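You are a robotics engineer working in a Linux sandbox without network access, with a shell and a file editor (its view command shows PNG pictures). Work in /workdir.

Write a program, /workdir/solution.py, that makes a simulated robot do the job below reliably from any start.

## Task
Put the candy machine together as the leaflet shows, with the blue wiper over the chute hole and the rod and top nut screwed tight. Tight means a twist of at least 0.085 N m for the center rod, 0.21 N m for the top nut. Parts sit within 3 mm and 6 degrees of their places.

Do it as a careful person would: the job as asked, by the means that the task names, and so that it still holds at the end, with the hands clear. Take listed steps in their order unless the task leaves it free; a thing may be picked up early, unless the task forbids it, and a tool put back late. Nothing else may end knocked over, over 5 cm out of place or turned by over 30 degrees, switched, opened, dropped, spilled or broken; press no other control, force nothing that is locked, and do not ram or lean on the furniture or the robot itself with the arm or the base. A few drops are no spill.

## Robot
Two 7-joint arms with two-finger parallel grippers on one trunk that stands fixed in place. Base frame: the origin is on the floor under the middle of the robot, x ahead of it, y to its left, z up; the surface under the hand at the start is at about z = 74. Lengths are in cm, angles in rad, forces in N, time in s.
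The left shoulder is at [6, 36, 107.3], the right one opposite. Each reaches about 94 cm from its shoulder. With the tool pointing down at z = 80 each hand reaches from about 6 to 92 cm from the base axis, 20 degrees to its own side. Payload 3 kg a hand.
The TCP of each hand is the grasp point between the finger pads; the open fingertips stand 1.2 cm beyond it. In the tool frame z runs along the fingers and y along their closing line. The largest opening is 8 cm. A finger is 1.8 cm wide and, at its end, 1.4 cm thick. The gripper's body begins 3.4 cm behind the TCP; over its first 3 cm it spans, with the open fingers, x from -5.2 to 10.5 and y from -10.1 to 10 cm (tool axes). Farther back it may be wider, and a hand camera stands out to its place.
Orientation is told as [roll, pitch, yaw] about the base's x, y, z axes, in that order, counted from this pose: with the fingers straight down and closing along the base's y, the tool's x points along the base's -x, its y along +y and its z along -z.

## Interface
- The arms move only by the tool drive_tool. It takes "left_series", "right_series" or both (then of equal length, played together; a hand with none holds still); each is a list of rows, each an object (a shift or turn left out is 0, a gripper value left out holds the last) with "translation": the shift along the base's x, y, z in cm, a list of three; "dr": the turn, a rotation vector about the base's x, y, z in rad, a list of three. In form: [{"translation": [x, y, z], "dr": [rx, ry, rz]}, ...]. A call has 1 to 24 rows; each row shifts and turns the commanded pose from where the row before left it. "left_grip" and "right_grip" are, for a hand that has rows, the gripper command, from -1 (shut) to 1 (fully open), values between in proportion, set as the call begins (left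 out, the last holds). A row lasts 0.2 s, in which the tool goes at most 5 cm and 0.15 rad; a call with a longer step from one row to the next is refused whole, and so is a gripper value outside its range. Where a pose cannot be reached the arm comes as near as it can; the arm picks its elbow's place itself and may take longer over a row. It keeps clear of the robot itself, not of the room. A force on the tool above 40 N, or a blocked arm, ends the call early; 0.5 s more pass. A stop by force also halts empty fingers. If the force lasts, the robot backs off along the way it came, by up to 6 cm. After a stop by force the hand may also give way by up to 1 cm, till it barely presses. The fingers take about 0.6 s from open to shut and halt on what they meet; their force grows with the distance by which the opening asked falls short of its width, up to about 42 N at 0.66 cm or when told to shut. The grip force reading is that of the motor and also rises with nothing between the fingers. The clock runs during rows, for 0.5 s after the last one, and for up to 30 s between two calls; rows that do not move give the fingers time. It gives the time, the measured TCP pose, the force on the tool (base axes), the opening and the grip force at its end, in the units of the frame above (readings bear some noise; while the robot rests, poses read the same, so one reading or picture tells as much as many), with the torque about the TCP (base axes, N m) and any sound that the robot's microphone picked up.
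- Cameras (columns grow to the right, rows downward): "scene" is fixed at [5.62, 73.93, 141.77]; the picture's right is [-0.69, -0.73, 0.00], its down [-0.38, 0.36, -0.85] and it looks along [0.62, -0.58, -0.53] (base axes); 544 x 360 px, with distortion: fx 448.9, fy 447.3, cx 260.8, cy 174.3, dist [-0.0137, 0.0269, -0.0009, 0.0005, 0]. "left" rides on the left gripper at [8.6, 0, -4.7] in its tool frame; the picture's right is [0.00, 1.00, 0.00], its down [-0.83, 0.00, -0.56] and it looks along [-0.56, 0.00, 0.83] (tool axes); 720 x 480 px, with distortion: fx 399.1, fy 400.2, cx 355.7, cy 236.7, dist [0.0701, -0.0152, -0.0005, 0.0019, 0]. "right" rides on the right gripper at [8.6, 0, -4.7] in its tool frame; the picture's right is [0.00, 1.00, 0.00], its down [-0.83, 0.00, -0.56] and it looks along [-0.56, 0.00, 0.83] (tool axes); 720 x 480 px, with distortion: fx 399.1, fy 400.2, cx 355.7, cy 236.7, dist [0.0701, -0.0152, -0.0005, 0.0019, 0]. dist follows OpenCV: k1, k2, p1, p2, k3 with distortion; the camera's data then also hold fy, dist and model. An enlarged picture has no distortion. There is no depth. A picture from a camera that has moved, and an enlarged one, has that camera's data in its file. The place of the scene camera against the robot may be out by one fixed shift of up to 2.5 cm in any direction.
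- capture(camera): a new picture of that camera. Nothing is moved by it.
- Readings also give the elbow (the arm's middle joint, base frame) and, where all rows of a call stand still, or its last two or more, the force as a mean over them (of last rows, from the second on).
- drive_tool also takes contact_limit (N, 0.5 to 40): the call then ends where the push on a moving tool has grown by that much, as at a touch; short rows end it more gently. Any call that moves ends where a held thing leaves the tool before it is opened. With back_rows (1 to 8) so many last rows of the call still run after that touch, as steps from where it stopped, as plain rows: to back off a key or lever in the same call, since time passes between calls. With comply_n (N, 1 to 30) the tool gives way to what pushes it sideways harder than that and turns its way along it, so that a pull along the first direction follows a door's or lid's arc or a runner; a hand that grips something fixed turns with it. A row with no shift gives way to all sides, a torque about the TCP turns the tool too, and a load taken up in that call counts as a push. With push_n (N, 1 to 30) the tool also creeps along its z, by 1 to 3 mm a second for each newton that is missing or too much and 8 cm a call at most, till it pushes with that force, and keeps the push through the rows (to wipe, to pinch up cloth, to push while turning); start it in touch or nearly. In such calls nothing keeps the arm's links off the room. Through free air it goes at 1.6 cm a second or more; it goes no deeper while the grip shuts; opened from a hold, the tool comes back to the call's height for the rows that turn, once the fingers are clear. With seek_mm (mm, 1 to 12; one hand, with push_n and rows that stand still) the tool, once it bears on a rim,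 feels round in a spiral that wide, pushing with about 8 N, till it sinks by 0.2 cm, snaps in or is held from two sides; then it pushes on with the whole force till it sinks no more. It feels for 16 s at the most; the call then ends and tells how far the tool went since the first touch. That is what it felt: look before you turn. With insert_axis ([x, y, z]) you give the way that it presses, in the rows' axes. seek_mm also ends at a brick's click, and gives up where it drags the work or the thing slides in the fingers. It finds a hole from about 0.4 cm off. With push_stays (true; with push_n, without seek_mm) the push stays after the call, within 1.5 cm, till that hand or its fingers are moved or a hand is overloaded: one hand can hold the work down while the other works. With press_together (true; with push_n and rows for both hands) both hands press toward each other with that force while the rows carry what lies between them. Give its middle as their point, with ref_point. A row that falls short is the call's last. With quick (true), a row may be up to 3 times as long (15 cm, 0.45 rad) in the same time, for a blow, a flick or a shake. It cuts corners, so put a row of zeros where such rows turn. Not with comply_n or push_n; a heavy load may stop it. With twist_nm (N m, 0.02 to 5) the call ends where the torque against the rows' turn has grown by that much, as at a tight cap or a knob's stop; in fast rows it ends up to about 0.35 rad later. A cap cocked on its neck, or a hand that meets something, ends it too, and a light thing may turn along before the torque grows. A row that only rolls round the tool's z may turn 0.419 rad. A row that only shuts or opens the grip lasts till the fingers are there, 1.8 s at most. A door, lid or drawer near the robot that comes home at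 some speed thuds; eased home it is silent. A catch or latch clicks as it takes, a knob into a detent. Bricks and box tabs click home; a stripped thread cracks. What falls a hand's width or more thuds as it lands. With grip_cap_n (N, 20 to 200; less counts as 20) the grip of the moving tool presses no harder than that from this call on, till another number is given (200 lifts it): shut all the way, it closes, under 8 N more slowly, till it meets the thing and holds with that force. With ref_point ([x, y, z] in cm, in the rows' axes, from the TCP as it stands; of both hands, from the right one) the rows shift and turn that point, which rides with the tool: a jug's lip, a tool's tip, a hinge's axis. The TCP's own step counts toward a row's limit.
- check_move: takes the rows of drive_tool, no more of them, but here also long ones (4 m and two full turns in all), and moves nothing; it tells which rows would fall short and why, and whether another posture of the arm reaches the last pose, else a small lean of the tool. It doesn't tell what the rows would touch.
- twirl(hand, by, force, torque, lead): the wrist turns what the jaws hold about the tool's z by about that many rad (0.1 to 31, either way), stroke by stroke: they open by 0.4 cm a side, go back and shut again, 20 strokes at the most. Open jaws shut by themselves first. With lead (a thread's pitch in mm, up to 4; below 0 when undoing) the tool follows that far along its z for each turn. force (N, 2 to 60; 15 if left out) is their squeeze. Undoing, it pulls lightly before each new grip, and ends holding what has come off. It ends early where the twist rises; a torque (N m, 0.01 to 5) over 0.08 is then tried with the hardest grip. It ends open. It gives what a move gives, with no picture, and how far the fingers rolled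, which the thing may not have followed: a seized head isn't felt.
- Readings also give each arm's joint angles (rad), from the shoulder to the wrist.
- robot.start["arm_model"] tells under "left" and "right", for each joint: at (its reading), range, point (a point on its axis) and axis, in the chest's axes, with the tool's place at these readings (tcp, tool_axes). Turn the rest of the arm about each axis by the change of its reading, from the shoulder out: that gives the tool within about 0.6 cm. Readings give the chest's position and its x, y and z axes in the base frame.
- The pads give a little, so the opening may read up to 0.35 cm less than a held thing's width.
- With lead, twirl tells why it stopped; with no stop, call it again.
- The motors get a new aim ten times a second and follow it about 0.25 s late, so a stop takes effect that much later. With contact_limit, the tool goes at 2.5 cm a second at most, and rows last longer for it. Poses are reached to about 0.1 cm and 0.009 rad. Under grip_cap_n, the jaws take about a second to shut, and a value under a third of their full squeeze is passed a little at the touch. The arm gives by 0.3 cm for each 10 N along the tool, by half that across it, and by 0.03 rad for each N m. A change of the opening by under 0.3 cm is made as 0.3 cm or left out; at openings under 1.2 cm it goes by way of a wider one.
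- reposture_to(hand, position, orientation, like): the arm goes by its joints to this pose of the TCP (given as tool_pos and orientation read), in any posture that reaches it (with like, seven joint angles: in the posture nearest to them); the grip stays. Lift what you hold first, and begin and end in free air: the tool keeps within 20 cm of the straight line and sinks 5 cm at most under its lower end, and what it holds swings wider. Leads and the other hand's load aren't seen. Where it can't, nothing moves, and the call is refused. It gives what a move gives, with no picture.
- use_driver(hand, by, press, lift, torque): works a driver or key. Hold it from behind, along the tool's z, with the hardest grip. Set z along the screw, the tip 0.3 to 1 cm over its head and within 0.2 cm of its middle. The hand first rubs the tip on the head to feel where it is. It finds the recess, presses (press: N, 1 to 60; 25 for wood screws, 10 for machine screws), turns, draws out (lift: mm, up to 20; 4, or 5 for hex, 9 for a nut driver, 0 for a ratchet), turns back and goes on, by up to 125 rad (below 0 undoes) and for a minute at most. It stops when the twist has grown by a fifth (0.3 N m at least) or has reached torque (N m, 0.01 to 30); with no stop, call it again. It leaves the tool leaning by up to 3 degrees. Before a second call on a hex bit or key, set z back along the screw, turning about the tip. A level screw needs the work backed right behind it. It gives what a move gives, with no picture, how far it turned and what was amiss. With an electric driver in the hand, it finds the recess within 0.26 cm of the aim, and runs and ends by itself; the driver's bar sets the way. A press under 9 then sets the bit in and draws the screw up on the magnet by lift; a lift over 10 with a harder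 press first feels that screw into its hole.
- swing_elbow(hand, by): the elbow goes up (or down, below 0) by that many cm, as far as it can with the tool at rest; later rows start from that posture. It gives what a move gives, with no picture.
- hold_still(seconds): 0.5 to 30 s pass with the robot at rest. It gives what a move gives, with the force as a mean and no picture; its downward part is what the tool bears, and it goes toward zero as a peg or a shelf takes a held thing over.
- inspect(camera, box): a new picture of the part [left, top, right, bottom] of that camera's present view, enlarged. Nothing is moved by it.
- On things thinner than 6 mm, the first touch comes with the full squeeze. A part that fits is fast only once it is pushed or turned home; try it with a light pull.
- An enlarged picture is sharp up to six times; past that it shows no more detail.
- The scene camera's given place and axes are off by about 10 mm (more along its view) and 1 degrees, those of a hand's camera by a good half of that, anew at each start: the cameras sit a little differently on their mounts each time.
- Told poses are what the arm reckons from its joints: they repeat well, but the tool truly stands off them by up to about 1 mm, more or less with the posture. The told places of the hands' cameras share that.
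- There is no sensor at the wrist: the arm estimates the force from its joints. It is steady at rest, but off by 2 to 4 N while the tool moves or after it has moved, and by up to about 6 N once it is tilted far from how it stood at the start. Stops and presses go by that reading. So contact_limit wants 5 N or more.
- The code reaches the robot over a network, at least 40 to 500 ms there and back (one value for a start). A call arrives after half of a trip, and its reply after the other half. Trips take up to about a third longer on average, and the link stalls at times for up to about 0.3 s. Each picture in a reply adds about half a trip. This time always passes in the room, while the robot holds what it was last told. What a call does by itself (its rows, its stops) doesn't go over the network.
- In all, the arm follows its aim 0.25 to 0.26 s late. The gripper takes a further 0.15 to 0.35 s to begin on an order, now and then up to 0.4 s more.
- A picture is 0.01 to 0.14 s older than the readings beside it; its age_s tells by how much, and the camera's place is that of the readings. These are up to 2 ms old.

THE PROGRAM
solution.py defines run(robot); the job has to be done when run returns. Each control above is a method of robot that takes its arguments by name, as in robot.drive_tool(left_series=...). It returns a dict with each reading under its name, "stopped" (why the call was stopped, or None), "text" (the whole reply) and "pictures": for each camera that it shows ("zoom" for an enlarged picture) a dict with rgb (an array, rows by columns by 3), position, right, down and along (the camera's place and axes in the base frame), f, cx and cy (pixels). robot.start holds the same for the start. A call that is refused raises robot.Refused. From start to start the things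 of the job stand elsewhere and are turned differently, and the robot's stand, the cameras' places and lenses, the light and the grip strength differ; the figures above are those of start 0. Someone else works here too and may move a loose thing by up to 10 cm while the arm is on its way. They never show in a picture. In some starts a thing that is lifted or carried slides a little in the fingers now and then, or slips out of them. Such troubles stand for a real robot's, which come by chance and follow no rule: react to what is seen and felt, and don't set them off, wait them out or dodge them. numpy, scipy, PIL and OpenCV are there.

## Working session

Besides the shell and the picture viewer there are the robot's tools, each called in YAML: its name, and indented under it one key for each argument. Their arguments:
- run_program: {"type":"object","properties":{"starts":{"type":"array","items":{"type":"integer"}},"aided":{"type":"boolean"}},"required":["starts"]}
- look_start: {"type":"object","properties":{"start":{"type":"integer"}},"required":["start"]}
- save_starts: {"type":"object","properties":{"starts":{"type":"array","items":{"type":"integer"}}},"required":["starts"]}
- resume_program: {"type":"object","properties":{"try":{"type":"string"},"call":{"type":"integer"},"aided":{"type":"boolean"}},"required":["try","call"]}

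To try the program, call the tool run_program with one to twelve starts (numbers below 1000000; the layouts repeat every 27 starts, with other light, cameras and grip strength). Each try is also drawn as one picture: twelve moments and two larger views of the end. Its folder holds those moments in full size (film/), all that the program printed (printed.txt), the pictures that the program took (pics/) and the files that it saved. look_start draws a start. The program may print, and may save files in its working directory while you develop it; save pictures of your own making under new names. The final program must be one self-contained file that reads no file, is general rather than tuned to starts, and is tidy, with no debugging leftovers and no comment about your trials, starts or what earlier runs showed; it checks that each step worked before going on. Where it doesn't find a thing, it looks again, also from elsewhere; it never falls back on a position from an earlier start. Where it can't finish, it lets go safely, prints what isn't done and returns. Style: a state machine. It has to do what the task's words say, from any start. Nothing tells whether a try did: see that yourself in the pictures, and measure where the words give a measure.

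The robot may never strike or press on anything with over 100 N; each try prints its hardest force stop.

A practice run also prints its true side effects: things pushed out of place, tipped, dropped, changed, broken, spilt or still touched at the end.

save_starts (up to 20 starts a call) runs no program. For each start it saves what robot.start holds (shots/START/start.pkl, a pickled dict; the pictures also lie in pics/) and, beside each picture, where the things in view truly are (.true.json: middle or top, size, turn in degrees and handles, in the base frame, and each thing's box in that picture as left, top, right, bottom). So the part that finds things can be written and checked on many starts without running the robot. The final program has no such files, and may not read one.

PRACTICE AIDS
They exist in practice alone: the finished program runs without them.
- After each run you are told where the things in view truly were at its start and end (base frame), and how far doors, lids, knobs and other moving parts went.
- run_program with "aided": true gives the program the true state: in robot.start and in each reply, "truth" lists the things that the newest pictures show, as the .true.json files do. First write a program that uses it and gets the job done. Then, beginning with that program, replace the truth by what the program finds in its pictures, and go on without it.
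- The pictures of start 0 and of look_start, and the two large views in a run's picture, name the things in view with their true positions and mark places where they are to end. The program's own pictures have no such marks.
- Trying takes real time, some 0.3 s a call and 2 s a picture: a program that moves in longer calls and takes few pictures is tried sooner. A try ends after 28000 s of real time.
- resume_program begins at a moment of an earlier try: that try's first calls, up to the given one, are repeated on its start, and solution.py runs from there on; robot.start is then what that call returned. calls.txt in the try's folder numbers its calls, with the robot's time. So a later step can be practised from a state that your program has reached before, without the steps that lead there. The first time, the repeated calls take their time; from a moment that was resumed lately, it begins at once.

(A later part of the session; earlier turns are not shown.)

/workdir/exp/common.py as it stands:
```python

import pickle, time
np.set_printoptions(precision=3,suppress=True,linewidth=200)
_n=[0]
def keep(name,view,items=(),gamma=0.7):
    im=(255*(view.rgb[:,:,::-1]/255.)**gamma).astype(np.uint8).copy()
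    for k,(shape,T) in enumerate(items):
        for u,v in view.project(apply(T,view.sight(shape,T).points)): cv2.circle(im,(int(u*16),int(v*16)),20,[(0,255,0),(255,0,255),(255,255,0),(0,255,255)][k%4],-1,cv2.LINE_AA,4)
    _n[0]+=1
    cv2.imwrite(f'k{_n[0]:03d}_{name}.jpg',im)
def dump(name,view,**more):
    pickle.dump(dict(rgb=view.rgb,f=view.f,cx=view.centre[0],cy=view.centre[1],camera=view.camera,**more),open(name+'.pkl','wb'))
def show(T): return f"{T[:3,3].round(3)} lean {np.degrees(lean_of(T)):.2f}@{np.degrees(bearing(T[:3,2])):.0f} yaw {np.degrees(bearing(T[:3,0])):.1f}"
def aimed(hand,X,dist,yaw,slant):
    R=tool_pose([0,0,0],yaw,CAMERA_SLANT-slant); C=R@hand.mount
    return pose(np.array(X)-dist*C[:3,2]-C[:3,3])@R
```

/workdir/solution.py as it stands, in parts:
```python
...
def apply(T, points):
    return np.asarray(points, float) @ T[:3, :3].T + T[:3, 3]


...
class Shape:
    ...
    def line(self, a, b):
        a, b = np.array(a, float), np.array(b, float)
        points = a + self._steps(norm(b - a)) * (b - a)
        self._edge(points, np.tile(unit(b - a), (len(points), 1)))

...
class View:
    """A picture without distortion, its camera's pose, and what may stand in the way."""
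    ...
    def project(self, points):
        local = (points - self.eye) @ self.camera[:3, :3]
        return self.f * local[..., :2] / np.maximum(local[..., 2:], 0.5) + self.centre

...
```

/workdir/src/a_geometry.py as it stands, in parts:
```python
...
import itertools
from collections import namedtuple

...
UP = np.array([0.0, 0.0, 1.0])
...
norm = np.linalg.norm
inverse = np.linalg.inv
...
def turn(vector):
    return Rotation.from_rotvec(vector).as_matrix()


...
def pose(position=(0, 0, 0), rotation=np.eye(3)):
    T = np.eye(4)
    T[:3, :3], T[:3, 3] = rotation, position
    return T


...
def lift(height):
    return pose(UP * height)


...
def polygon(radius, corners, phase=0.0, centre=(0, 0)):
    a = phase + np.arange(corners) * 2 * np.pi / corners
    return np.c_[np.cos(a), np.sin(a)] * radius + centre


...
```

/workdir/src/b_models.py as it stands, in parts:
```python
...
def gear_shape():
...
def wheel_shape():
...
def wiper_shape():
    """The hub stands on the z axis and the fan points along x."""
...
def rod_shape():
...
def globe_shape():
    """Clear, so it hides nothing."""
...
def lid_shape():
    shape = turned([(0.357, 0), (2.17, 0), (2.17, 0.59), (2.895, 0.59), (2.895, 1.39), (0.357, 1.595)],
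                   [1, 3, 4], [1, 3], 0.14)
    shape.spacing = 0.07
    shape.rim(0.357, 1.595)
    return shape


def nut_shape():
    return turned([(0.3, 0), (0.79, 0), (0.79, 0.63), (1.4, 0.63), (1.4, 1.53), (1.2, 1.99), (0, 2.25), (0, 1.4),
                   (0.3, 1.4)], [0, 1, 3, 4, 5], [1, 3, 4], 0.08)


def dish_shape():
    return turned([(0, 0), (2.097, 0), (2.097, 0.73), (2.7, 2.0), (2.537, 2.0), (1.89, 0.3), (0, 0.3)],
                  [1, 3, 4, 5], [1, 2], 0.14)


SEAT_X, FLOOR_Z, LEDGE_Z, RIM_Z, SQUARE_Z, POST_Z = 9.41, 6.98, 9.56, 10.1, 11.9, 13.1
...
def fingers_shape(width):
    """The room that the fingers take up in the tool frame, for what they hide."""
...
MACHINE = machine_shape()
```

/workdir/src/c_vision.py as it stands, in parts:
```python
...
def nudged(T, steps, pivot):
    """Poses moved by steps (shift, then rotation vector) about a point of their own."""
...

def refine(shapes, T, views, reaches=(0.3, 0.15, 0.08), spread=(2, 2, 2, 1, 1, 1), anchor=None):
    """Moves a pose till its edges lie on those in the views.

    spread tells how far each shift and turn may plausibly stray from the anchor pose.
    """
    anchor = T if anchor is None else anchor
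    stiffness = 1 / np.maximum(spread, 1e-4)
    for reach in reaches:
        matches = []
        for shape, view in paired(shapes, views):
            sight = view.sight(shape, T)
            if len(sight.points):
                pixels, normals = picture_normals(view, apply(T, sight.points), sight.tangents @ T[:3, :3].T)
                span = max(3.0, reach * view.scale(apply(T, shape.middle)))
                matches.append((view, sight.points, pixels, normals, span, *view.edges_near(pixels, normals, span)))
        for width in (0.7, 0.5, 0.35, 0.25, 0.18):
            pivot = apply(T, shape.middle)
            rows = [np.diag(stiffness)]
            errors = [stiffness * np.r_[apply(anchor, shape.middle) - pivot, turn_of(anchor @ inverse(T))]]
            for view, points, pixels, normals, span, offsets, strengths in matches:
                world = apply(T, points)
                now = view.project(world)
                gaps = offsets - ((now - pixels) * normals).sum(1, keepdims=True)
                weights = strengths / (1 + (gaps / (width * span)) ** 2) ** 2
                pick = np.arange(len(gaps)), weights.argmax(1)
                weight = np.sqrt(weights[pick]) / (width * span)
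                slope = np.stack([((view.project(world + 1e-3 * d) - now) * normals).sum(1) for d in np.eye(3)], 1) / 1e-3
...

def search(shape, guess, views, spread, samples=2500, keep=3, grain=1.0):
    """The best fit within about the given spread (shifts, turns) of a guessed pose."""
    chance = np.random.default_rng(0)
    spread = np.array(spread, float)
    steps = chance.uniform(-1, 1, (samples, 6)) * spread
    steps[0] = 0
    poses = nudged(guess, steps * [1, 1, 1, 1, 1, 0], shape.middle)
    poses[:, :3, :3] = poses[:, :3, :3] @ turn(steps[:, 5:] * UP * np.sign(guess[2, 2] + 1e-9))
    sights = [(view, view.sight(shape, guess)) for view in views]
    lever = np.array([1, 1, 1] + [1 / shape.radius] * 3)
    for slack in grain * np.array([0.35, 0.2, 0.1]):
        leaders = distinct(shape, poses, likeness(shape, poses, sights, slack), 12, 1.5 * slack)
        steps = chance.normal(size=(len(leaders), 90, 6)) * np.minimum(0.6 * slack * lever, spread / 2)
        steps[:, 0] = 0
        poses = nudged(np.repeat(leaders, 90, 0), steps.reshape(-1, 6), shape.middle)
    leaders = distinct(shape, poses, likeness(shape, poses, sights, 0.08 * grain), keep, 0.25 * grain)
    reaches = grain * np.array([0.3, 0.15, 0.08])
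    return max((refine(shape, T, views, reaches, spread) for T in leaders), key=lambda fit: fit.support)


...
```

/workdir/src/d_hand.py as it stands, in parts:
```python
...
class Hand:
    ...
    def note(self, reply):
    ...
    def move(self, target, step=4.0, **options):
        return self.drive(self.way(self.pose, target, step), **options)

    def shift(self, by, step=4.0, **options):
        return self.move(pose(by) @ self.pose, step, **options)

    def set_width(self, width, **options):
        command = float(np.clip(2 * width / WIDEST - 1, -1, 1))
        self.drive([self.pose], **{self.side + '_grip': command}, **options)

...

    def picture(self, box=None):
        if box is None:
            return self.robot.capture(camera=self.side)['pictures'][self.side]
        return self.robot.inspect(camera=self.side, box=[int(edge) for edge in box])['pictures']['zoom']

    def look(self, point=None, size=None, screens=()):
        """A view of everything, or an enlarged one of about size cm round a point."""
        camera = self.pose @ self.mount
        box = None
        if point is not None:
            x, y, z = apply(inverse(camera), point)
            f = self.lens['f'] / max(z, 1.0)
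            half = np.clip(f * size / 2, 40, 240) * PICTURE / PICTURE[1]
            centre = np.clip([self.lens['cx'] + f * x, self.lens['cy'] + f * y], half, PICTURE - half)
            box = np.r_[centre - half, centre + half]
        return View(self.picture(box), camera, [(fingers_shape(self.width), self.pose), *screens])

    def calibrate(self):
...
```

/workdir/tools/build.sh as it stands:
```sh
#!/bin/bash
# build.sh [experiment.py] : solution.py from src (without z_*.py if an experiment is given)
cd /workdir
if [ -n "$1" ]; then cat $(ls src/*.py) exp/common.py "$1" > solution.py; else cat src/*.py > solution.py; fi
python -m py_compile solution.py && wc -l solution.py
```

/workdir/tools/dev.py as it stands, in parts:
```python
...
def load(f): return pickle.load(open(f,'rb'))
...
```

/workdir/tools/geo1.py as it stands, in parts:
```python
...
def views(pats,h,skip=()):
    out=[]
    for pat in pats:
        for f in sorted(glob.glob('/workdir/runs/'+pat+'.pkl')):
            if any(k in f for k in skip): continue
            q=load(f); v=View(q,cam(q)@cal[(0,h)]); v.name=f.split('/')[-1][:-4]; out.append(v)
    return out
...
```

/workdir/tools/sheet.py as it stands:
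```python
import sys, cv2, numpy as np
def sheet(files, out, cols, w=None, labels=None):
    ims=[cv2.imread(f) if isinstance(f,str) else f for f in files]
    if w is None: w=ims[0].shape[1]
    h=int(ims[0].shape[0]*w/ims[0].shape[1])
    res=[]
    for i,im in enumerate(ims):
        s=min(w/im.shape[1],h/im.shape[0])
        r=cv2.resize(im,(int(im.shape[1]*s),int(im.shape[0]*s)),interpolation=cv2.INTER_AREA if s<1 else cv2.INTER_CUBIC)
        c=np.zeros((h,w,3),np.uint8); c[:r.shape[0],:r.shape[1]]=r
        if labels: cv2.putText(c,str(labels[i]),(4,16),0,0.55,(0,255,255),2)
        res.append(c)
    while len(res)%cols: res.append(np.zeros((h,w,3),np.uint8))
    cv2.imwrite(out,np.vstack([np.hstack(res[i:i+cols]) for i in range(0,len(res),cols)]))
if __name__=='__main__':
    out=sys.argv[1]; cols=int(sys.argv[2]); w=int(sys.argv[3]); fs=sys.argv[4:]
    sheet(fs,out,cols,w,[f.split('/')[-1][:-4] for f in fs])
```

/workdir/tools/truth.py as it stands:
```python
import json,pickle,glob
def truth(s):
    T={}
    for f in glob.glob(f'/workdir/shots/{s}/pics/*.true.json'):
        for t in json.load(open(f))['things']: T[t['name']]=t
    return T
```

```bash
cd /workdir/runs/007_start0; head -40 printed.txt; ../../tools/py ../../tools/sheet.py /tmp/a.png 3 640 k00[2-7]*.jpg
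```

```text
left 0.9716852947560113 0.9006449750000001
[-0.828  0.232 -1.353] [ 8.246 -1.388  1.081]
right 0.9452834913926207 0.8415662680000002
[-0.284 -0.062 -0.048] [-9.211 -0.819  6.12 ]
[73.944 10.122 74.025] lean 0.31@-45 yaw -179.8 0.7494346050514193
[0, 0, 0] cmd [0. 0. 0.] meas-cmd [-0.056  0.068 -0.002] [-3.988  0.827 -1.702] seen [-0.011 -0.002 -0.037] [ 0.15  -0.114 -0.856]
[0, 0, 0] cmd [0. 0. 0.] meas-cmd [-0.056  0.078 -0.002] [-3.988  0.827 -1.702] seen [-0.009 -0.001 -0.039] [ 0.023 -0.477 -0.814]
[0.03, 0, 0] cmd [0.03 0.   0.  ] meas-cmd [-0.006  0.038 -0.022] [-3.988  0.827 -1.702] seen [-0.022  0.04  -0.051] [-0.136 -0.776 -1.048]
[0.03, 0, 0] cmd [0.06 0.   0.  ] meas-cmd [-0.036  0.058  0.008] [-3.988  0.827 -1.702] seen [ 0.001  0.027 -0.046] [ 0.512  1.597 -0.822]
[0.03, 0, 0] cmd [0.09 0.   0.  ] meas-cmd [-0.066  0.068  0.008] [-3.988  0.827 -1.702] seen [ 0.034  0.027 -0.049] [ 0.378  0.44  -1.075]
[0.03, 0, 0] cmd [0.12 0.   0.  ] meas-cmd [-0.046 -0.002  0.028] [-3.988  0.827 -1.702] seen [-0.004  0.103 -0.045] [ 0.259  0.245 -1.052]
[-0.03, 0, 0] cmd [0.09 0.   0.  ] meas-cmd [-0.016  0.008  0.028] [-3.988  0.827 -1.702] seen [-0.028  0.1   -0.077] [-0.426 -6.333 -0.545]
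[-0.03, 0, 0] cmd [0.06 0.   0.  ] meas-cmd [-0.056  0.058  0.008] [-3.988  0.827 -1.702] seen [ 0.003  0.026 -0.047] [ 0.531  1.658 -0.922]
[-0.03, 0, 0] cmd [0.03 0.   0.  ] meas-cmd [-0.026  0.058  0.018] [-3.988  0.827 -1.702] seen [-0.019  0.033 -0.055] [ 0.173 -1.219 -1.422]
[-0.03, 0, 0] cmd [0. 0. 0.] meas-cmd [0.004 0.058 0.018] [-3.988  0.827 -1.702] seen [-0.044  0.032 -0.074] [ 0.512 -6.162  0.13 ]
[0, 0.03, 0] cmd [0.   0.03 0.  ] meas-cmd [0.004 0.028 0.018] [-3.988  0.827 -1.702] seen [-0.043  0.061 -0.074] [ 0.265 -6.316 -0.254]
[0, 0.03, 0] cmd [0.   0.06 0.  ] meas-cmd [ 0.004 -0.002  0.018] [-3.988  0.827 -1.702] seen [-0.043  0.091 -0.075] [ 0.138 -6.268  0.027]
[0, 0.03, 0] cmd [0.   0.09 0.  ] meas-cmd [-0.046  0.038  0.028] [-3.988  0.827 -1.702] seen [ 0.011  0.049 -0.056] [ 0.702  1.664 -1.116]
[0, 0.03, 0] cmd [0.   0.12 0.  ] meas-cmd [-0.016  0.068 -0.002] [-3.988  0.827 -1.702] seen [-0.034  0.007 -0.058] [-0.924 -6.243 -1.021]
[0, -0.03, 0] cmd [0.   0.09 0.  ] meas-cmd [-0.006  0.088  0.018] [-3.988  0.827 -1.702] seen [-0.036 -0.014 -0.071] [-0.13  -6.186 -0.242]
[0, -0.03, 0] cmd [0.   0.06 0.  ] meas-cmd [-0.056  0.038  0.018] [-3.988  0.827 -1.702] seen [ 0.025  0.035 -0.055] [ 0.267 -0.921 -0.914]
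[0, -0.03, 0] cmd [0.   0.03 0.  ] meas-cmd [-0.006 -0.002 -0.032] [-3.988  0.827 -1.702] seen [-0.034  0.071 -0.042] [ 1.085 -3.1   -0.754]
[0, -0.03, 0] cmd [0. 0. 0.] meas-cmd [ 0.004  0.038 -0.002] [-3.988  0.827 -1.702] seen [-0.036  0.041 -0.069] [ 0.205 -6.18  -0.147]
[0, 0, 0.05] cmd [0.   0.   0.05] meas-cmd [-0.006  0.048  0.068] [-3.988  0.827 -1.702] seen [-0.034  0.042 -0.119] [-0.217 -5.728 -0.194]
[0, 0, 0.05] cmd [0.  0.  0.1] meas-cmd [-0.006  0.048  0.008] [-3.988  0.827 -1.702] seen [-0.03  0.04 -0.06] [ 0.015 -6.216 -0.069]
[0, 0, -0.05] cmd [0.   0.   0.05] meas-cmd [-0.006  0.048  0.068] [-3.988  0.827 -1.702] seen [-0.034  0.041 -0.11 ] [-0.282 -5.866 -0.339]
[0, 0, -0.05] cmd [0. 0. 0.] meas-cmd [ 0.004  0.028 -0.002] [-3.988  0.827 -1.702] seen [-0.035  0.042 -0.035] [ 0.335 -2.104 -0.72 ]
[0, 1, 0] cmd [0. 1. 0.] meas-cmd [0.004 0.068 0.028] [-4.985  0.828 -1.627] seen [-0.053  0.009 -0.101] [-1.432 -3.358 -1.613]
[0, -1, 0] cmd [0. 0. 0.] meas-cmd [-0.046  0.018 -0.082] [-2.989  2.826 -1.773] seen [-0.001  0.076  0.03 ] [ 0.274  0.68  -0.207]
[0, -1, 0] cmd [ 0. -1.  0.] meas-cmd [0.044 0.078 0.058] [-2.992  0.824  0.224] seen [-0.065  0.027 -0.087] [-1.066 -3.956 -2.279]
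[0, 1, 0] cmd [0. 0. 0.] meas-cmd [-0.026 -0.022  0.018] [-4.985  0.828 -1.627] seen [-0.03   0.084 -0.045] [ 0.912 -1.321 -0.95 ]
[1, 0, 0] cmd [1. 0. 0.] meas-cmd [-0.036  0.048  0.008] [-2.991  0.826 -1.776] seen [ 0.007  0.027 -0.027] [-1.76  -1.144 -1.824]
[-1, 0, 0] cmd [0. 0. 0.] meas-cmd [-0.026  0.038  0.048] [-2.991  0.826 -1.776] seen [-0.023  0.035 -0.111] [-0.188 -1.586 -1.667]
[0, 0, 1] cmd [0. 0. 1.] meas-cmd [-0.036  0.078  0.018] [-2.991  0.826 -1.776] seen [-0.002  0.026 -0.066] [-0.326 -1.421 -1.398]
[0, 0, -1] cmd [0. 0. 0.] meas-cmd [-0.046  0.078  0.088] [-2.991  0.826 -1.776] seen [-0.012  0.02  -0.098] [ 0.087  1.521 -1.182]
[0, 0, 0.004] meas-cmd [-0.036  0.078  0.068] [-2.992  0.821 -5.776] seen [-0.004  0.019 -0.107] [0.377 1.082 3.369]
[0, 0, 0.004] meas-cmd [-0.046  0.038 -0.032] [-2.998  0.801 -0.776] seen [-0.003  0.023 -0.004] [ 0.721 -0.497 -1.363]
[0, 0, 0.004] meas-cmd [-0.036  0.048 -0.022] [-2.999  0.795 -4.776] seen [-0.001  0.02  -0.015] [ 0.227 -1.285  3.013]
[0, 0, 0.004] meas-cmd [-0.046  0.048 -0.022] [-4.002  0.76   0.298] seen [-0.006  0.026 -0.004] [ 0.136  0.535 -2.478]
[0, 0, -0.004] meas-cmd [-0.036  0.048 -0.022] [-4.     0.768  4.298] seen [-0.009  0.024 -0.002] [ 0.413  0.733 -5.814]
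```

View /tmp/a.png

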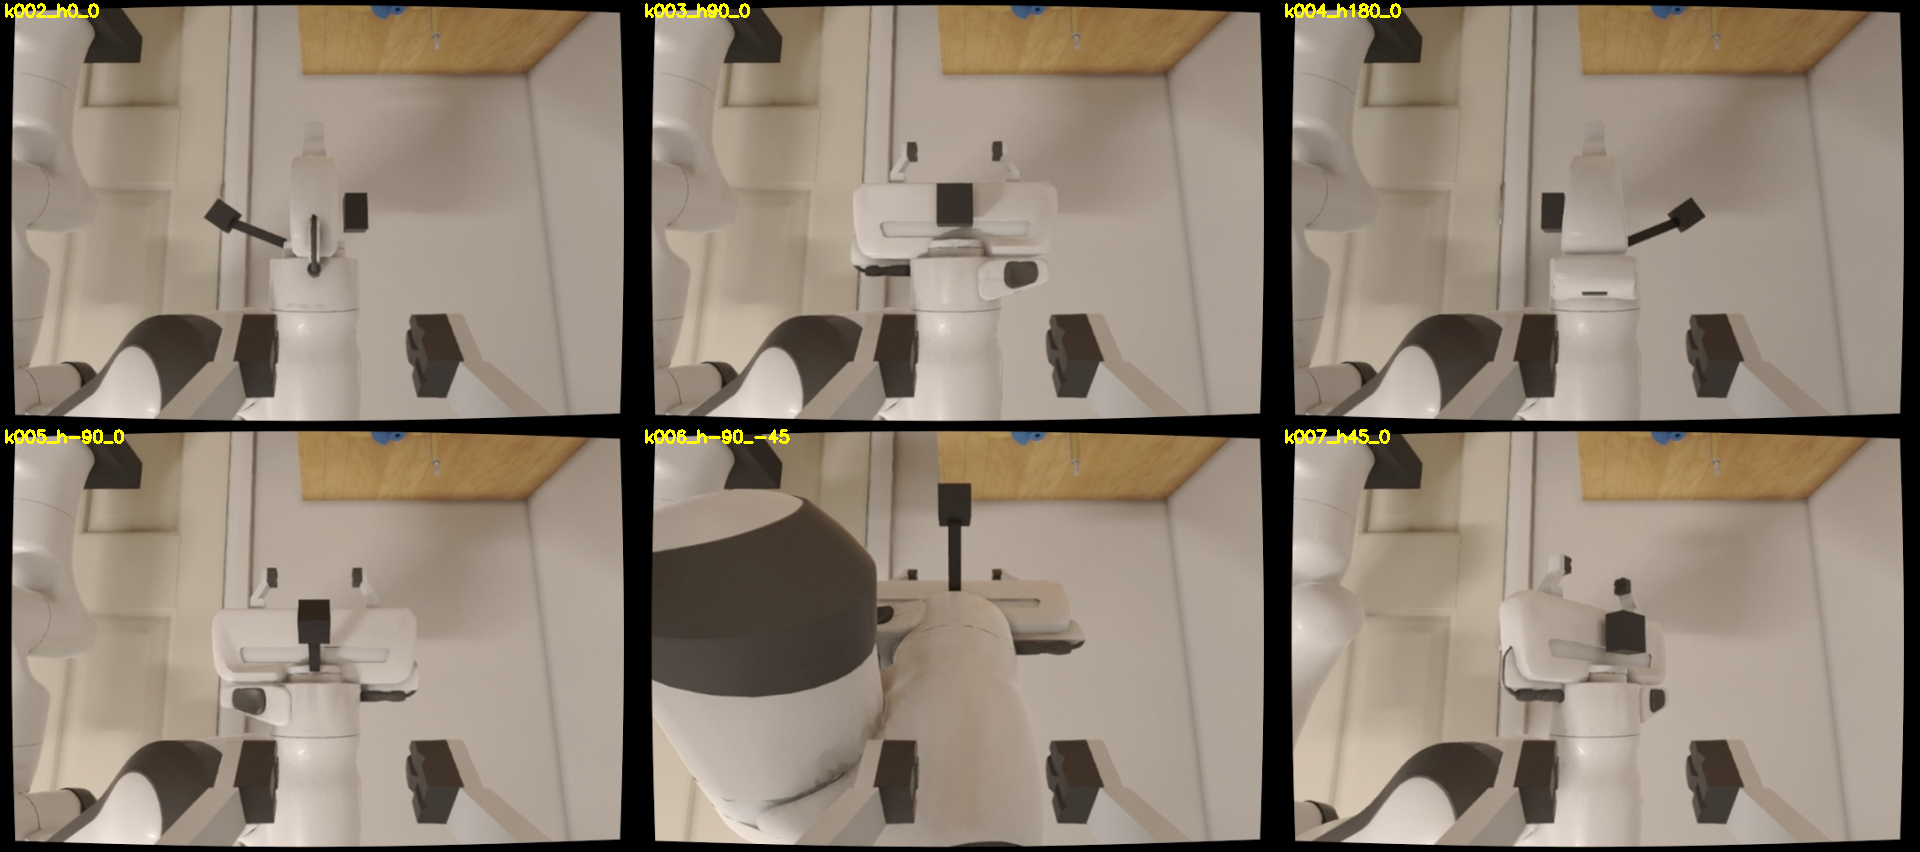

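```bash
cd /workdir
cat > /tmp/a.py <<'E'
from dev import *
ims=[]
def bx(im,v,T,b,col):
    x0,x1,y0,y1,z0,z1=b
    P=np.array(list(itertools.product((x0,x1),(y0,y1),(z0,z1))),float); px=v.project(apply(T,P))*2
    for i in range(8):
        for j in range(i):
            if bin(i^j).count('1')==1: cv2.line(im,tuple(px[i].astype(int)),tuple(px[j].astype(int)),col,1,cv2.LINE_AA)
for n in ['h0_0','h90_0','h180_0','h-90_0']:
    d=load(f'/workdir/runs/007_start0/{n}.pkl'); v=View(d,d['camera']); T=d['tool']
    im=cv2.resize((255*(v.rgb[:,:,::-1]/255.)**0.7).astype(np.uint8),None,fx=2,fy=2,interpolation=cv2.INTER_CUBIC)
    for b,c in [((-2,2,-10.2,10.2,-10,-3.4),(0,255,0)),((-5.2,-2.9,-1.7,1.7,-7.3,-3.4),(255,0,0)),((7.3,10.7,-1.4,1.4,-7,-3.4),(0,0,255)),((-4.4,4.4,-4.4,4.4,-20,-10.5),(255,255,0)),((-1,1,4,6.7,-3.4,1.2),(0,255,255)),((-3.2,3.2,-9.5,-4,-15,-10.5),(255,0,255))]: bx(im,v,T,b,c)
    ims.append(im[230:800,400:1040])
sheet(ims,'/tmp/a.png',2,760)
E
tools/py /tmp/a.py
```

```text
(no output)
```

View /tmp/a.png

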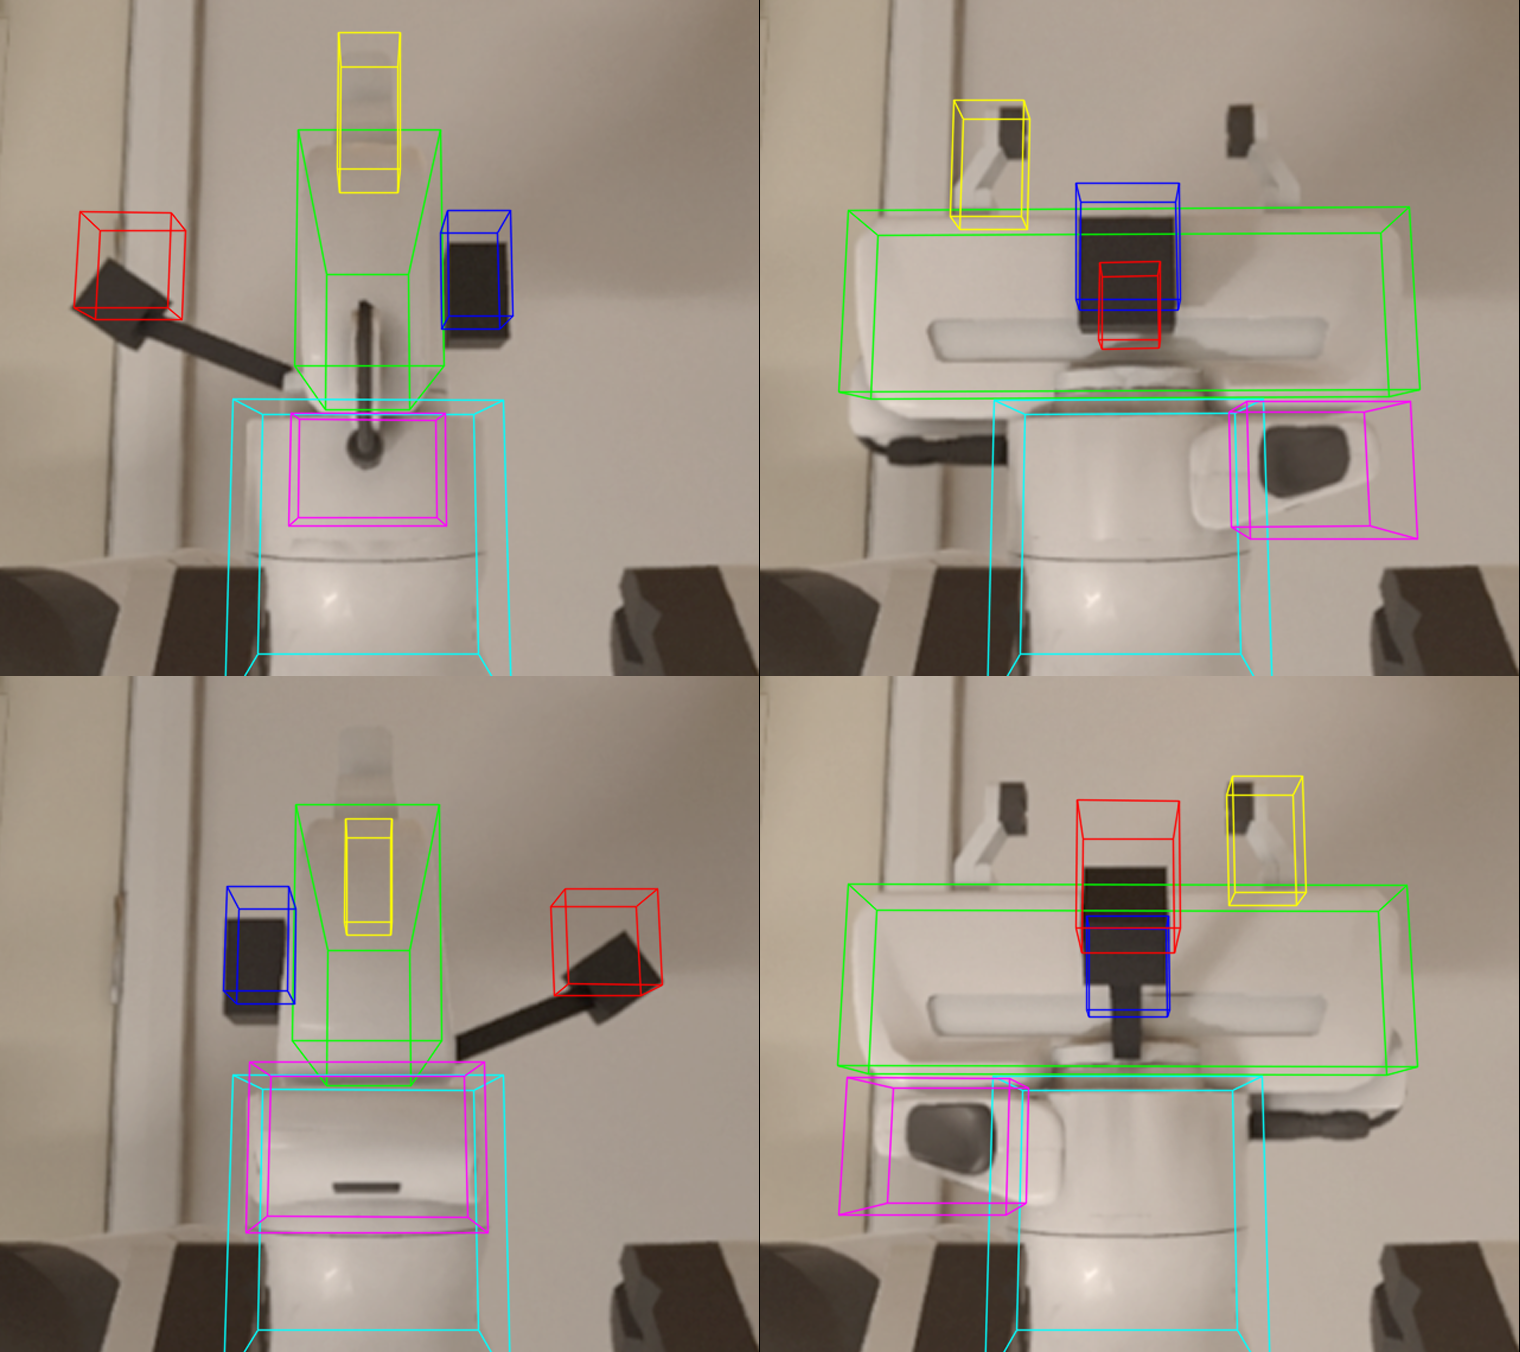

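```bash
cd /workdir; python - <<'E'
s=open('src/c_vision.py').read()
s=s.replace('''def refine(shapes, T, views, reaches=(0.3, 0.15, 0.08), spread=(2, 2, 2, 1, 1, 1), anchor=None):
    """Moves a pose till its edges lie on those in the views.

    spread tells how far each shift and turn may plausibly stray from the anchor pose.
    """
    anchor = T if anchor is None else anchor
    stiffness = 1 / np.maximum(spread, 1e-4)
''','''def refine(shapes, T, views, reaches=(0.3, 0.15, 0.08), spread=(2, 2, 2, 1, 1, 1), axes=np.eye(3), anchor=None):
    """Moves a pose till its edges lie on those in the views.

    spread tells how far the shifts along the axes and the turns about them may
    plausibly stray from the anchor pose.
    """
    anchor = T if anchor is None else anchor
    stiffness = np.kron(np.eye(2), axes.T) / np.maximum(spread, 1e-4)[:, None]
''')
s=s.replace('''            rows = [np.diag(stiffness)]
            errors = [stiffness * np.r_[''','''            rows = [stiffness]
            errors = [stiffness @ np.r_[''')
s=s.replace('''def search(shape, guess, views, spread, samples=2500, keep=3, grain=1.0):
    """The best fit within about the given spread (shifts, turns) of a guessed pose."""
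    chance = np.random.default_rng(0)
    spread = np.array(spread, float)
    steps = chance.uniform(-1, 1, (samples, 6)) * spread
    steps[0] = 0
    poses = nudged(guess, steps * [1, 1, 1, 1, 1, 0], shape.middle)
    poses[:, :3, :3] = poses[:, :3, :3] @ turn(steps[:, 5:] * UP * np.sign(guess[2, 2] + 1e-9))
''','''def search(shape, guess, views, spread, samples=2500, keep=3, grain=1.0, axes=np.eye(3)):
    """The best fit within about the given spread (shifts, turns) of a guessed pose.

    The last turn is that about the shape's own axis.
    """
    chance = np.random.default_rng(0)
    spread = np.array(spread, float)
    into = np.kron(np.eye(2), axes.T)
    steps = chance.uniform(-1, 1, (samples, 6)) * spread
    steps[0] = 0
    poses = nudged(guess, steps * [1, 1, 1, 1, 1, 0] @ into, shape.middle)
    poses[:, :3, :3] = poses[:, :3, :3] @ turn(steps[:, 5:] * UP)
''')
s=s.replace("poses = nudged(np.repeat(leaders, 90, 0), steps.reshape(-1, 6), shape.middle)","poses = nudged(np.repeat(leaders, 90, 0), steps.reshape(-1, 6) @ into, shape.middle)")
s=s.replace("refine(shape, T, views, reaches, spread) for T in leaders)","refine(shape, T, views, reaches, spread, axes) for T in leaders)")
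open('src/c_vision.py','w').write(s)

s=open('src/d_hand.py').read()
s=s.replace('''    def picture(self, box=None):
        if box is None:
            return self.robot.capture(camera=self.side)['pictures'][self.side]
        return self.robot.inspect(camera=self.side, box=[int(edge) for edge in box])['pictures']['zoom']
''','''    def picture(self, box=None):
        if box is None:
            return self.note(self.robot.capture(camera=self.side))['pictures'][self.side]
        return self.note(self.robot.inspect(camera=self.side, box=[int(edge) for edge in box]))['pictures']['zoom']
''')
s=s.replace('''        camera = self.pose @ self.mount
        box = None
        if point is not None:
            x, y, z = apply(inverse(camera), point)
''','''        box = None
        if point is not None:
            x, y, z = apply(inverse(self.measured @ self.mount), point)
''')
s=s.replace('''        return View(self.picture(box), camera, [(fingers_shape(self.width), self.pose), *screens])
''','''        picture = self.picture(box)
        return View(picture, self.measured @ self.mount, [(fingers_shape(self.width), self.measured), *screens])
''')
s=s.replace('''    def set_width(self''','''    def settle(self, target, tolerance=0.03):
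        """Works against the joints' friction till the tool stands at the target."""
        self.move(target, 0.5)
        for _ in range(6):
            error = target[:3, 3] - self.measured[:3, 3]
            if norm(error[:2]) < tolerance and abs(error[2]) < 3 * tolerance:
                return
            self.shift(np.clip(0.6 * error, -0.2, 0.2))

    def set_width(self''')
open('src/d_hand.py','w').write(s)
E
cat > src/e_room.py <<'E'
# ---------------------------------------------------------------- the parts and the room that things take up

class Solid:
    """A box, or with two half sizes a cylinder, that tells how far points are from it."""

    def __init__(self, T, half, rounding=0.0):
        self.into, self.half, self.rounding = inverse(T), np.array(half) - rounding, rounding

    def distance(self, points):
        local = abs(apply(self.into, points))
        if len(self.half) == 2:
            local = np.stack([np.hypot(local[..., 0], local[..., 1]), local[..., 2]], -1)
        beyond = local - self.half
        return norm(np.maximum(beyond, 0), axis=-1) + np.minimum(beyond.max(-1), 0) - self.rounding


def drum(T, radius, z0, z1, rounding=0.0):
    return Solid(T @ lift((z0 + z1) / 2), (radius, (z1 - z0) / 2), rounding)


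def block(T, x0, x1, y0, y1, z0, z1):
    low, high = np.array([x0, y0, z0]), np.array([x1, y1, z1])
    return Solid(T @ pose((low + high) / 2), (high - low) / 2)


def grid(x0, x1, y0, y1, z0, z1, spacing=1.4):
    """Points on the faces of a box."""
    axes = [np.linspace(a, b, int(np.ceil(abs(b - a) / spacing)) + 1) for a, b in ((x0, x1), (y0, y1), (z0, z1))]
    points = np.array(list(itertools.product(*axes)))
    return points[(np.isclose(points, [x0, y0, z0]) | np.isclose(points, [x1, y1, z1])).any(1)]


def hoop(radius, z, spacing=1.5):
    corners = polygon(radius, max(6, int(2 * np.pi * radius / spacing)))
    return np.c_[corners, np.full(len(corners), z)]


HAND_BODY = np.concatenate([
    grid(-2, 2, -9.8, 9.8, -3.4, -3.4), grid(-2.7, 2.7, -10.3, 10.3, -6.5, -6.5, 1.8),
    grid(-3.2, 3.2, -10.3, 10.3, -10.5, -10.5, 3.3), grid(-5.2, -3, -1.7, 1.7, -8, -4.1, 2.0),
    grid(7.3, 10.8, -1.4, 1.4, -8, -4.5, 1.8), grid(3.5, 6.5, 0, 0, -7, -7), grid(-3.2, 3.2, -9, -9, -15, -11, 3.3),
    hoop(4.5, -11, 2.5), hoop(4.6, -16, 3), hoop(5.5, -21, 3), hoop(5.5, -27, 3)])


def finger_points(width):
    one = np.concatenate([grid(-0.87, 0.87, 0, 1.4, 1.22, 1.22, 0.9), grid(-1, 1, 1.5, 1.5, -0.5, -0.5),
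                          grid(-1.05, 1.05, 2.6, 2.6, -2.4, -2.4)]) + [0, width / 2, 0]
    return np.r_[one, one * [1, -1, 1]]


@dataclass(eq=False)
class Part:
    """What is known of a part beforehand, and where it was last seen.

    colour: how its tones differ from the table's. drums: the room it takes up.
    width, grip_z, squeeze: where and how hard it is gripped. seat: its place in the
    machine's frame. turns: into how many like positions a full turn divides, 0 if round.
    above: the height from which it is lowered. gates: the heights where a close fit begins.
    """
    name: str
    shape: Shape
    colour: tuple
    drums: tuple
    width: float
    grip_z: float
    squeeze: float
    seat: np.ndarray
    turns: int
    above: float
    gates: tuple
    pose: np.ndarray = None
    placed: bool = False

    def solids(self):
        return [drum(self.pose, *size) for size in self.drums]

    def points(self):
        return np.concatenate([hoop(radius, z) for radius, z0, z1, *_ in self.drums
                               for z in np.linspace(max(z0, 0), z1, int((z1 - z0) / 3) + 2)])

    def middle(self):
        return apply(self.pose, self.shape.middle)


def list_parts():
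    """The parts in the leaflet's order."""
    return [
        Part('gear', gear_shape(), (-0.12, 0.33, -1.35), [(2.45, 0, 0.8), (1.3, 0, 2.8)],
             2.2, 3.1, 40, lift(7.0), 6, 14.0, (SQUARE_Z, 10.07)),
        Part('wheel', wheel_shape(), (-0.19, 0.41, 0.14), [(4.4, 0, 1.1), (1.86, 0, 2.4)],
             3.7, 2.7, 40, lift(7.8), 6, 14.0, (9.8,)),
        Part('wiper', wiper_shape(), (-0.82, 0.92, -0.47), [(4.4, 0, 0.25), (1.3, 0, 1.7)],
             2.6, 1.9, 40, lift(10.2), 1, 14.0, (SQUARE_Z,)),
        Part('rod', rod_shape(), (-0.17, 0.39, 0.0), [(0.7, 0, 8.6), (0.3, 0, 10.9)],
             1.4, 7.9, 40, lift(SQUARE_Z), 0, 14.0, (POST_Z,)),
        Part('globe', globe_shape(), (-0.12, 0.23, 0.0), [(6.6, -1.3, 10.1, 5.6), (2.7, 9, 11.15)],
             5.4, 11.3, 25, lift(LEDGE_Z), 0, 24.0, (RIM_Z,)),
        Part('lid', lid_shape(), (0.84, 0.29, -1.0), [(2.9, 0, 1.6)],
             5.8, 1.8, 25, lift(20.1), 0, 23.7, (22.8, 20.7)),
        Part('nut', nut_shape(), (-0.17, 0.39, 0.0), [(1.4, 0, 2.3)],
             2.8, 1.85, 40, lift(21.7), 0, 23.7, (22.8,)),
        Part('dish', dish_shape(), (-0.17, 0.39, -0.12), [(2.7, 0, 2.0)],
             5.4, 2.3, 20, pose([SEAT_X, 0, 0.95]), 0, 3.0, (1.3,))]


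BOARD_Z = 0.9


class Room:
    """Where the machine, the leaflet and the parts are."""

    def __init__(self):
        self.machine = None
        self.leaflet = None
        self.parts = list_parts()
        self.extras = []

    @property
    def table(self):
        return self.machine[2, 3]

    def solids(self, without=None):
        T = self.machine
        solids = [drum(T, 6.0, 0, 6.5), drum(T, 5.75, 0, RIM_Z), drum(T, 0.5, 0, POST_Z),
                  block(T, 0, 12.8, -3.4, 3.4, 0, 1.3), block(T, 0, 6.45, -1.7, 1.7, 0, 5.5),
                  block(T, -3, 3, 0, 7.8, 1, 7.2), self.leaflet, *self.extras]
        for part in self.parts:
            if part is not without and part.pose is not None:
                solids += part.solids()
        return solids

    def clearance(self, poses, points, without=None, floor=BOARD_Z):
        """For each pose, how far the points that ride with it stay from everything."""
        world = points @ np.swapaxes(poses[..., :3, :3], -1, -2) + poses[..., None, :3, 3]
        distances = [solid.distance(world).min(-1) for solid in self.solids(without)]
        return np.min([*distances, world[..., 2].min(-1) - self.table - floor], 0)

    def screens(self, without=None):
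        """What may hide a thing from a camera."""
        return [(MACHINE, self.machine)] + [(part.shape, part.pose) for part in self.parts
                                            if part is not without and part.pose is not None]


E
sed -i 's/^from collections import namedtuple/from collections import namedtuple\nfrom dataclasses import dataclass/' src/a_geometry.py
cat > /tmp/a.py <<'E'
from dev import *
from truth import truth
print(len(HAND_BODY))
for s in range(27):
    T=truth(s)
    if 'candy machine base' in T: print(s,T['candy machine base']['centre'],T['candy machine base']['yaw'],T.get('candy machine handle',{}).get('centre'),T.get('wheel board',{}).get('centre'),T.get('globe board',{}).get('centre'))
E
tools/py /tmp/a.py; ls runs/004_start0 runs/005_start0 | grep pkl | grep -v _r.pkl | tr '\n' ' '
```

```text
247
0 [70.8, 10.2, 80.5] -90.0 [74.0, 3.4, 78.1] [68.6, -17.6, 75.1] [67.5, 38.5, 74.4]
1 [60.8, -39.3, 80.5] -135.0 [58.3, -46.4, 78.1] [40.7, -57.0, 75.1] [77.0, -19.7, 74.4]
2 [70.8, 10.2, 80.5] -90.0 [74.0, 3.4, 78.1] [69.8, -16.3, 75.1] [68.8, 41.0, 74.4]
3 [75.8, 5.2, 80.5] -90.0 [79.0, -1.6, 78.1] [73.7, -20.8, 75.1] [74.4, 33.7, 74.4]
4 [70.8, 10.2, 80.5] -90.0 [74.0, 3.4, 78.1] [69.6, -18.0, 75.1] [69.1, 38.4, 74.4]
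5 [70.8, 5.2, 80.5] -90.0 [74.0, -1.6, 78.1] [67.2, -21.6, 75.1] [72.1, 33.4, 74.4]
6 [75.8, 0.2, 80.5] -90.0 [79.0, -6.6, 78.1] None [71.9, 24.6, 74.4]
7 [75.8, 5.2, 80.5] -90.0 [79.0, -1.6, 78.1] [74.3, -23.1, 75.1] None
9 [70.8, 0.2, 80.5] -90.0 [74.0, -6.6, 78.1] [69.0, -28.4, 75.1] [71.6, 28.9, 74.4]
10 [70.8, 10.2, 80.5] -90.0 [74.0, 3.4, 78.1] [68.5, -18.1, 75.1] [68.8, 36.9, 74.4]
11 [70.8, 10.2, 80.5] -90.0 [74.0, 3.4, 78.1] [67.1, -15.2, 75.1] [69.4, 36.9, 74.4]
12 [70.8, 10.2, 80.5] -90.0 [74.0, 3.4, 78.1] [69.6, -16.9, 75.1] [65.6, 37.7, 74.4]
13 [75.8, 10.2, 80.5] -90.0 [79.0, 3.4, 78.1] None [75.5, 38.1, 74.4]
14 [70.8, 10.2, 80.5] -90.0 [74.0, 3.4, 78.1] [72.7, -16.5, 75.1] [71.1, 38.1, 74.4]
15 [70.8, 5.2, 80.5] -90.0 [74.0, -1.6, 78.1] [69.3, -22.0, 75.1] [72.6, 32.9, 74.4]
16 [75.8, 5.2, 80.5] -90.0 [79.0, -1.6, 78.1] [75.1, -22.0, 75.1] None
17 [70.8, 5.2, 80.5] -90.0 [74.0, -1.6, 78.1] None [68.1, 30.8, 74.4]
18 [70.8, 10.2, 80.5] -90.0 [74.0, 3.4, 78.1] [69.8, -16.3, 75.1] [66.0, 40.8, 74.4]
19 [70.8, 10.2, 80.5] -90.0 [74.0, 3.4, 78.1] [71.9, -18.6, 75.1] [69.3, 38.2, 74.4]
20 [70.8, 5.2, 80.5] -90.0 [74.0, -1.6, 78.1] [70.5, -23.0, 75.1] [69.4, 31.4, 74.4]
21 [70.8, 10.2, 80.5] -90.0 [74.0, 3.4, 78.1] [70.3, -16.0, 75.1] [72.5, 40.0, 74.4]
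22 [75.8, 0.2, 80.5] -90.0 [79.0, -6.6, 78.1] [74.8, -26.3, 75.1] None
23 [70.8, 0.2, 80.5] -90.0 [74.0, -6.6, 78.1] [70.7, -24.6, 75.1] [70.6, 30.3, 74.4]
24 [70.8, 10.2, 80.5] -90.0 [74.0, 3.4, 78.1] [68.0, -15.5, 75.1] None
25 [75.8, 5.2, 80.5] -90.0 [79.0, -1.6, 78.1] [72.4, -20.3, 75.1] [72.7, 35.1, 74.4]
26 [70.8, 5.2, 80.5] -90.0 [74.0, -1.6, 78.1] [71.3, -21.3, 75.1] [70.5, 31.4, 74.4]
base_a.pkl base_a_f.pkl base_b.pkl base_b_f.pkl base_c.pkl base_c_f.pkl dish_a.pkl dish_a_f.pkl dish_b.pkl dish_b_f.pkl gear_a.pkl gear_a_f.pkl gear_b.pkl gear_b_f.pkl gear_c.pkl gear_c_f.pkl globe_a.pkl globe_a_f.pkl globe_b.pkl globe_b_f.pkl globe_c.pkl globe_c_f.pkl lf00.pkl lf01.pkl lf02.pkl lf03.pkl lf04.pkl lf05.pkl lf06.pkl lf07.pkl lf08.pkl lf09.pkl lf10.pkl lid_a.pkl lid_a_f.pkl lid_b.pkl lid_b_f.pkl nut_a.pkl nut_a_f.pkl nut_b.pkl nut_b_f.pkl nut_c.pkl nut_c_f.pkl rod_a.pkl rod_a_f.pkl rod_b.pkl rod_b_f.pkl rod_c.pkl rod_c_f.pkl wheel_a.pkl wheel_a_f.pkl wheel_b.pkl wheel_b_f.pkl wheel_c.pkl wheel_c_f.pkl wiper_a.pkl wiper_a_f.pkl wiper_b.pkl wiper_b_f.pkl wiper_c.pkl wiper_c_f.pkl base0.pkl base0_f.pkl base1.pkl base1_f.pkl base2.pkl base2_f.pkl base3.pkl base3_f.pkl base4.pkl base4_f.pkl base5.pkl base5_f.pkl calL0_f.pkl calL1_f.pkl calL2_f.pkl calL3_f.pkl calL4_f.pkl calL5_f.pkl calL6_f.pkl calR0_f.pkl calR1_f.pkl calR2_f.pkl calR3_f.pkl calR4_f.pkl calR5_f.pkl calR6_f.pkl dish0.pkl dish0_f.pkl dish1.pkl dish1_f.pkl fing-1.pkl fing0.pkl fing1.pkl gear0.pkl gear0_f.pkl gear1.pkl gear1_f.pkl globe0.pkl globe0_f.pkl globe1.pkl globe1_f.pkl lid0.pkl lid0_f.pkl lid1.pkl lid1_f.pkl nut0.pkl nut0_f.pkl nut1.pkl nut1_f.pkl post0.pkl post0_f.pkl post1.pkl post1_f.pkl rod0.pkl rod0_f.pkl rod1.pkl rod1_f.pkl seat0.pkl seat0_f.pkl seat1.pkl seat1_f.pkl side0.pkl side0_f.pkl tall.pkl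 wheel0.pkl wheel0_f.pkl wheel1.pkl wheel1_f.pkl whole.pkl wiper0.pkl wiper0_f.pkl wiper1.pkl wiper1_f.pkl 
```

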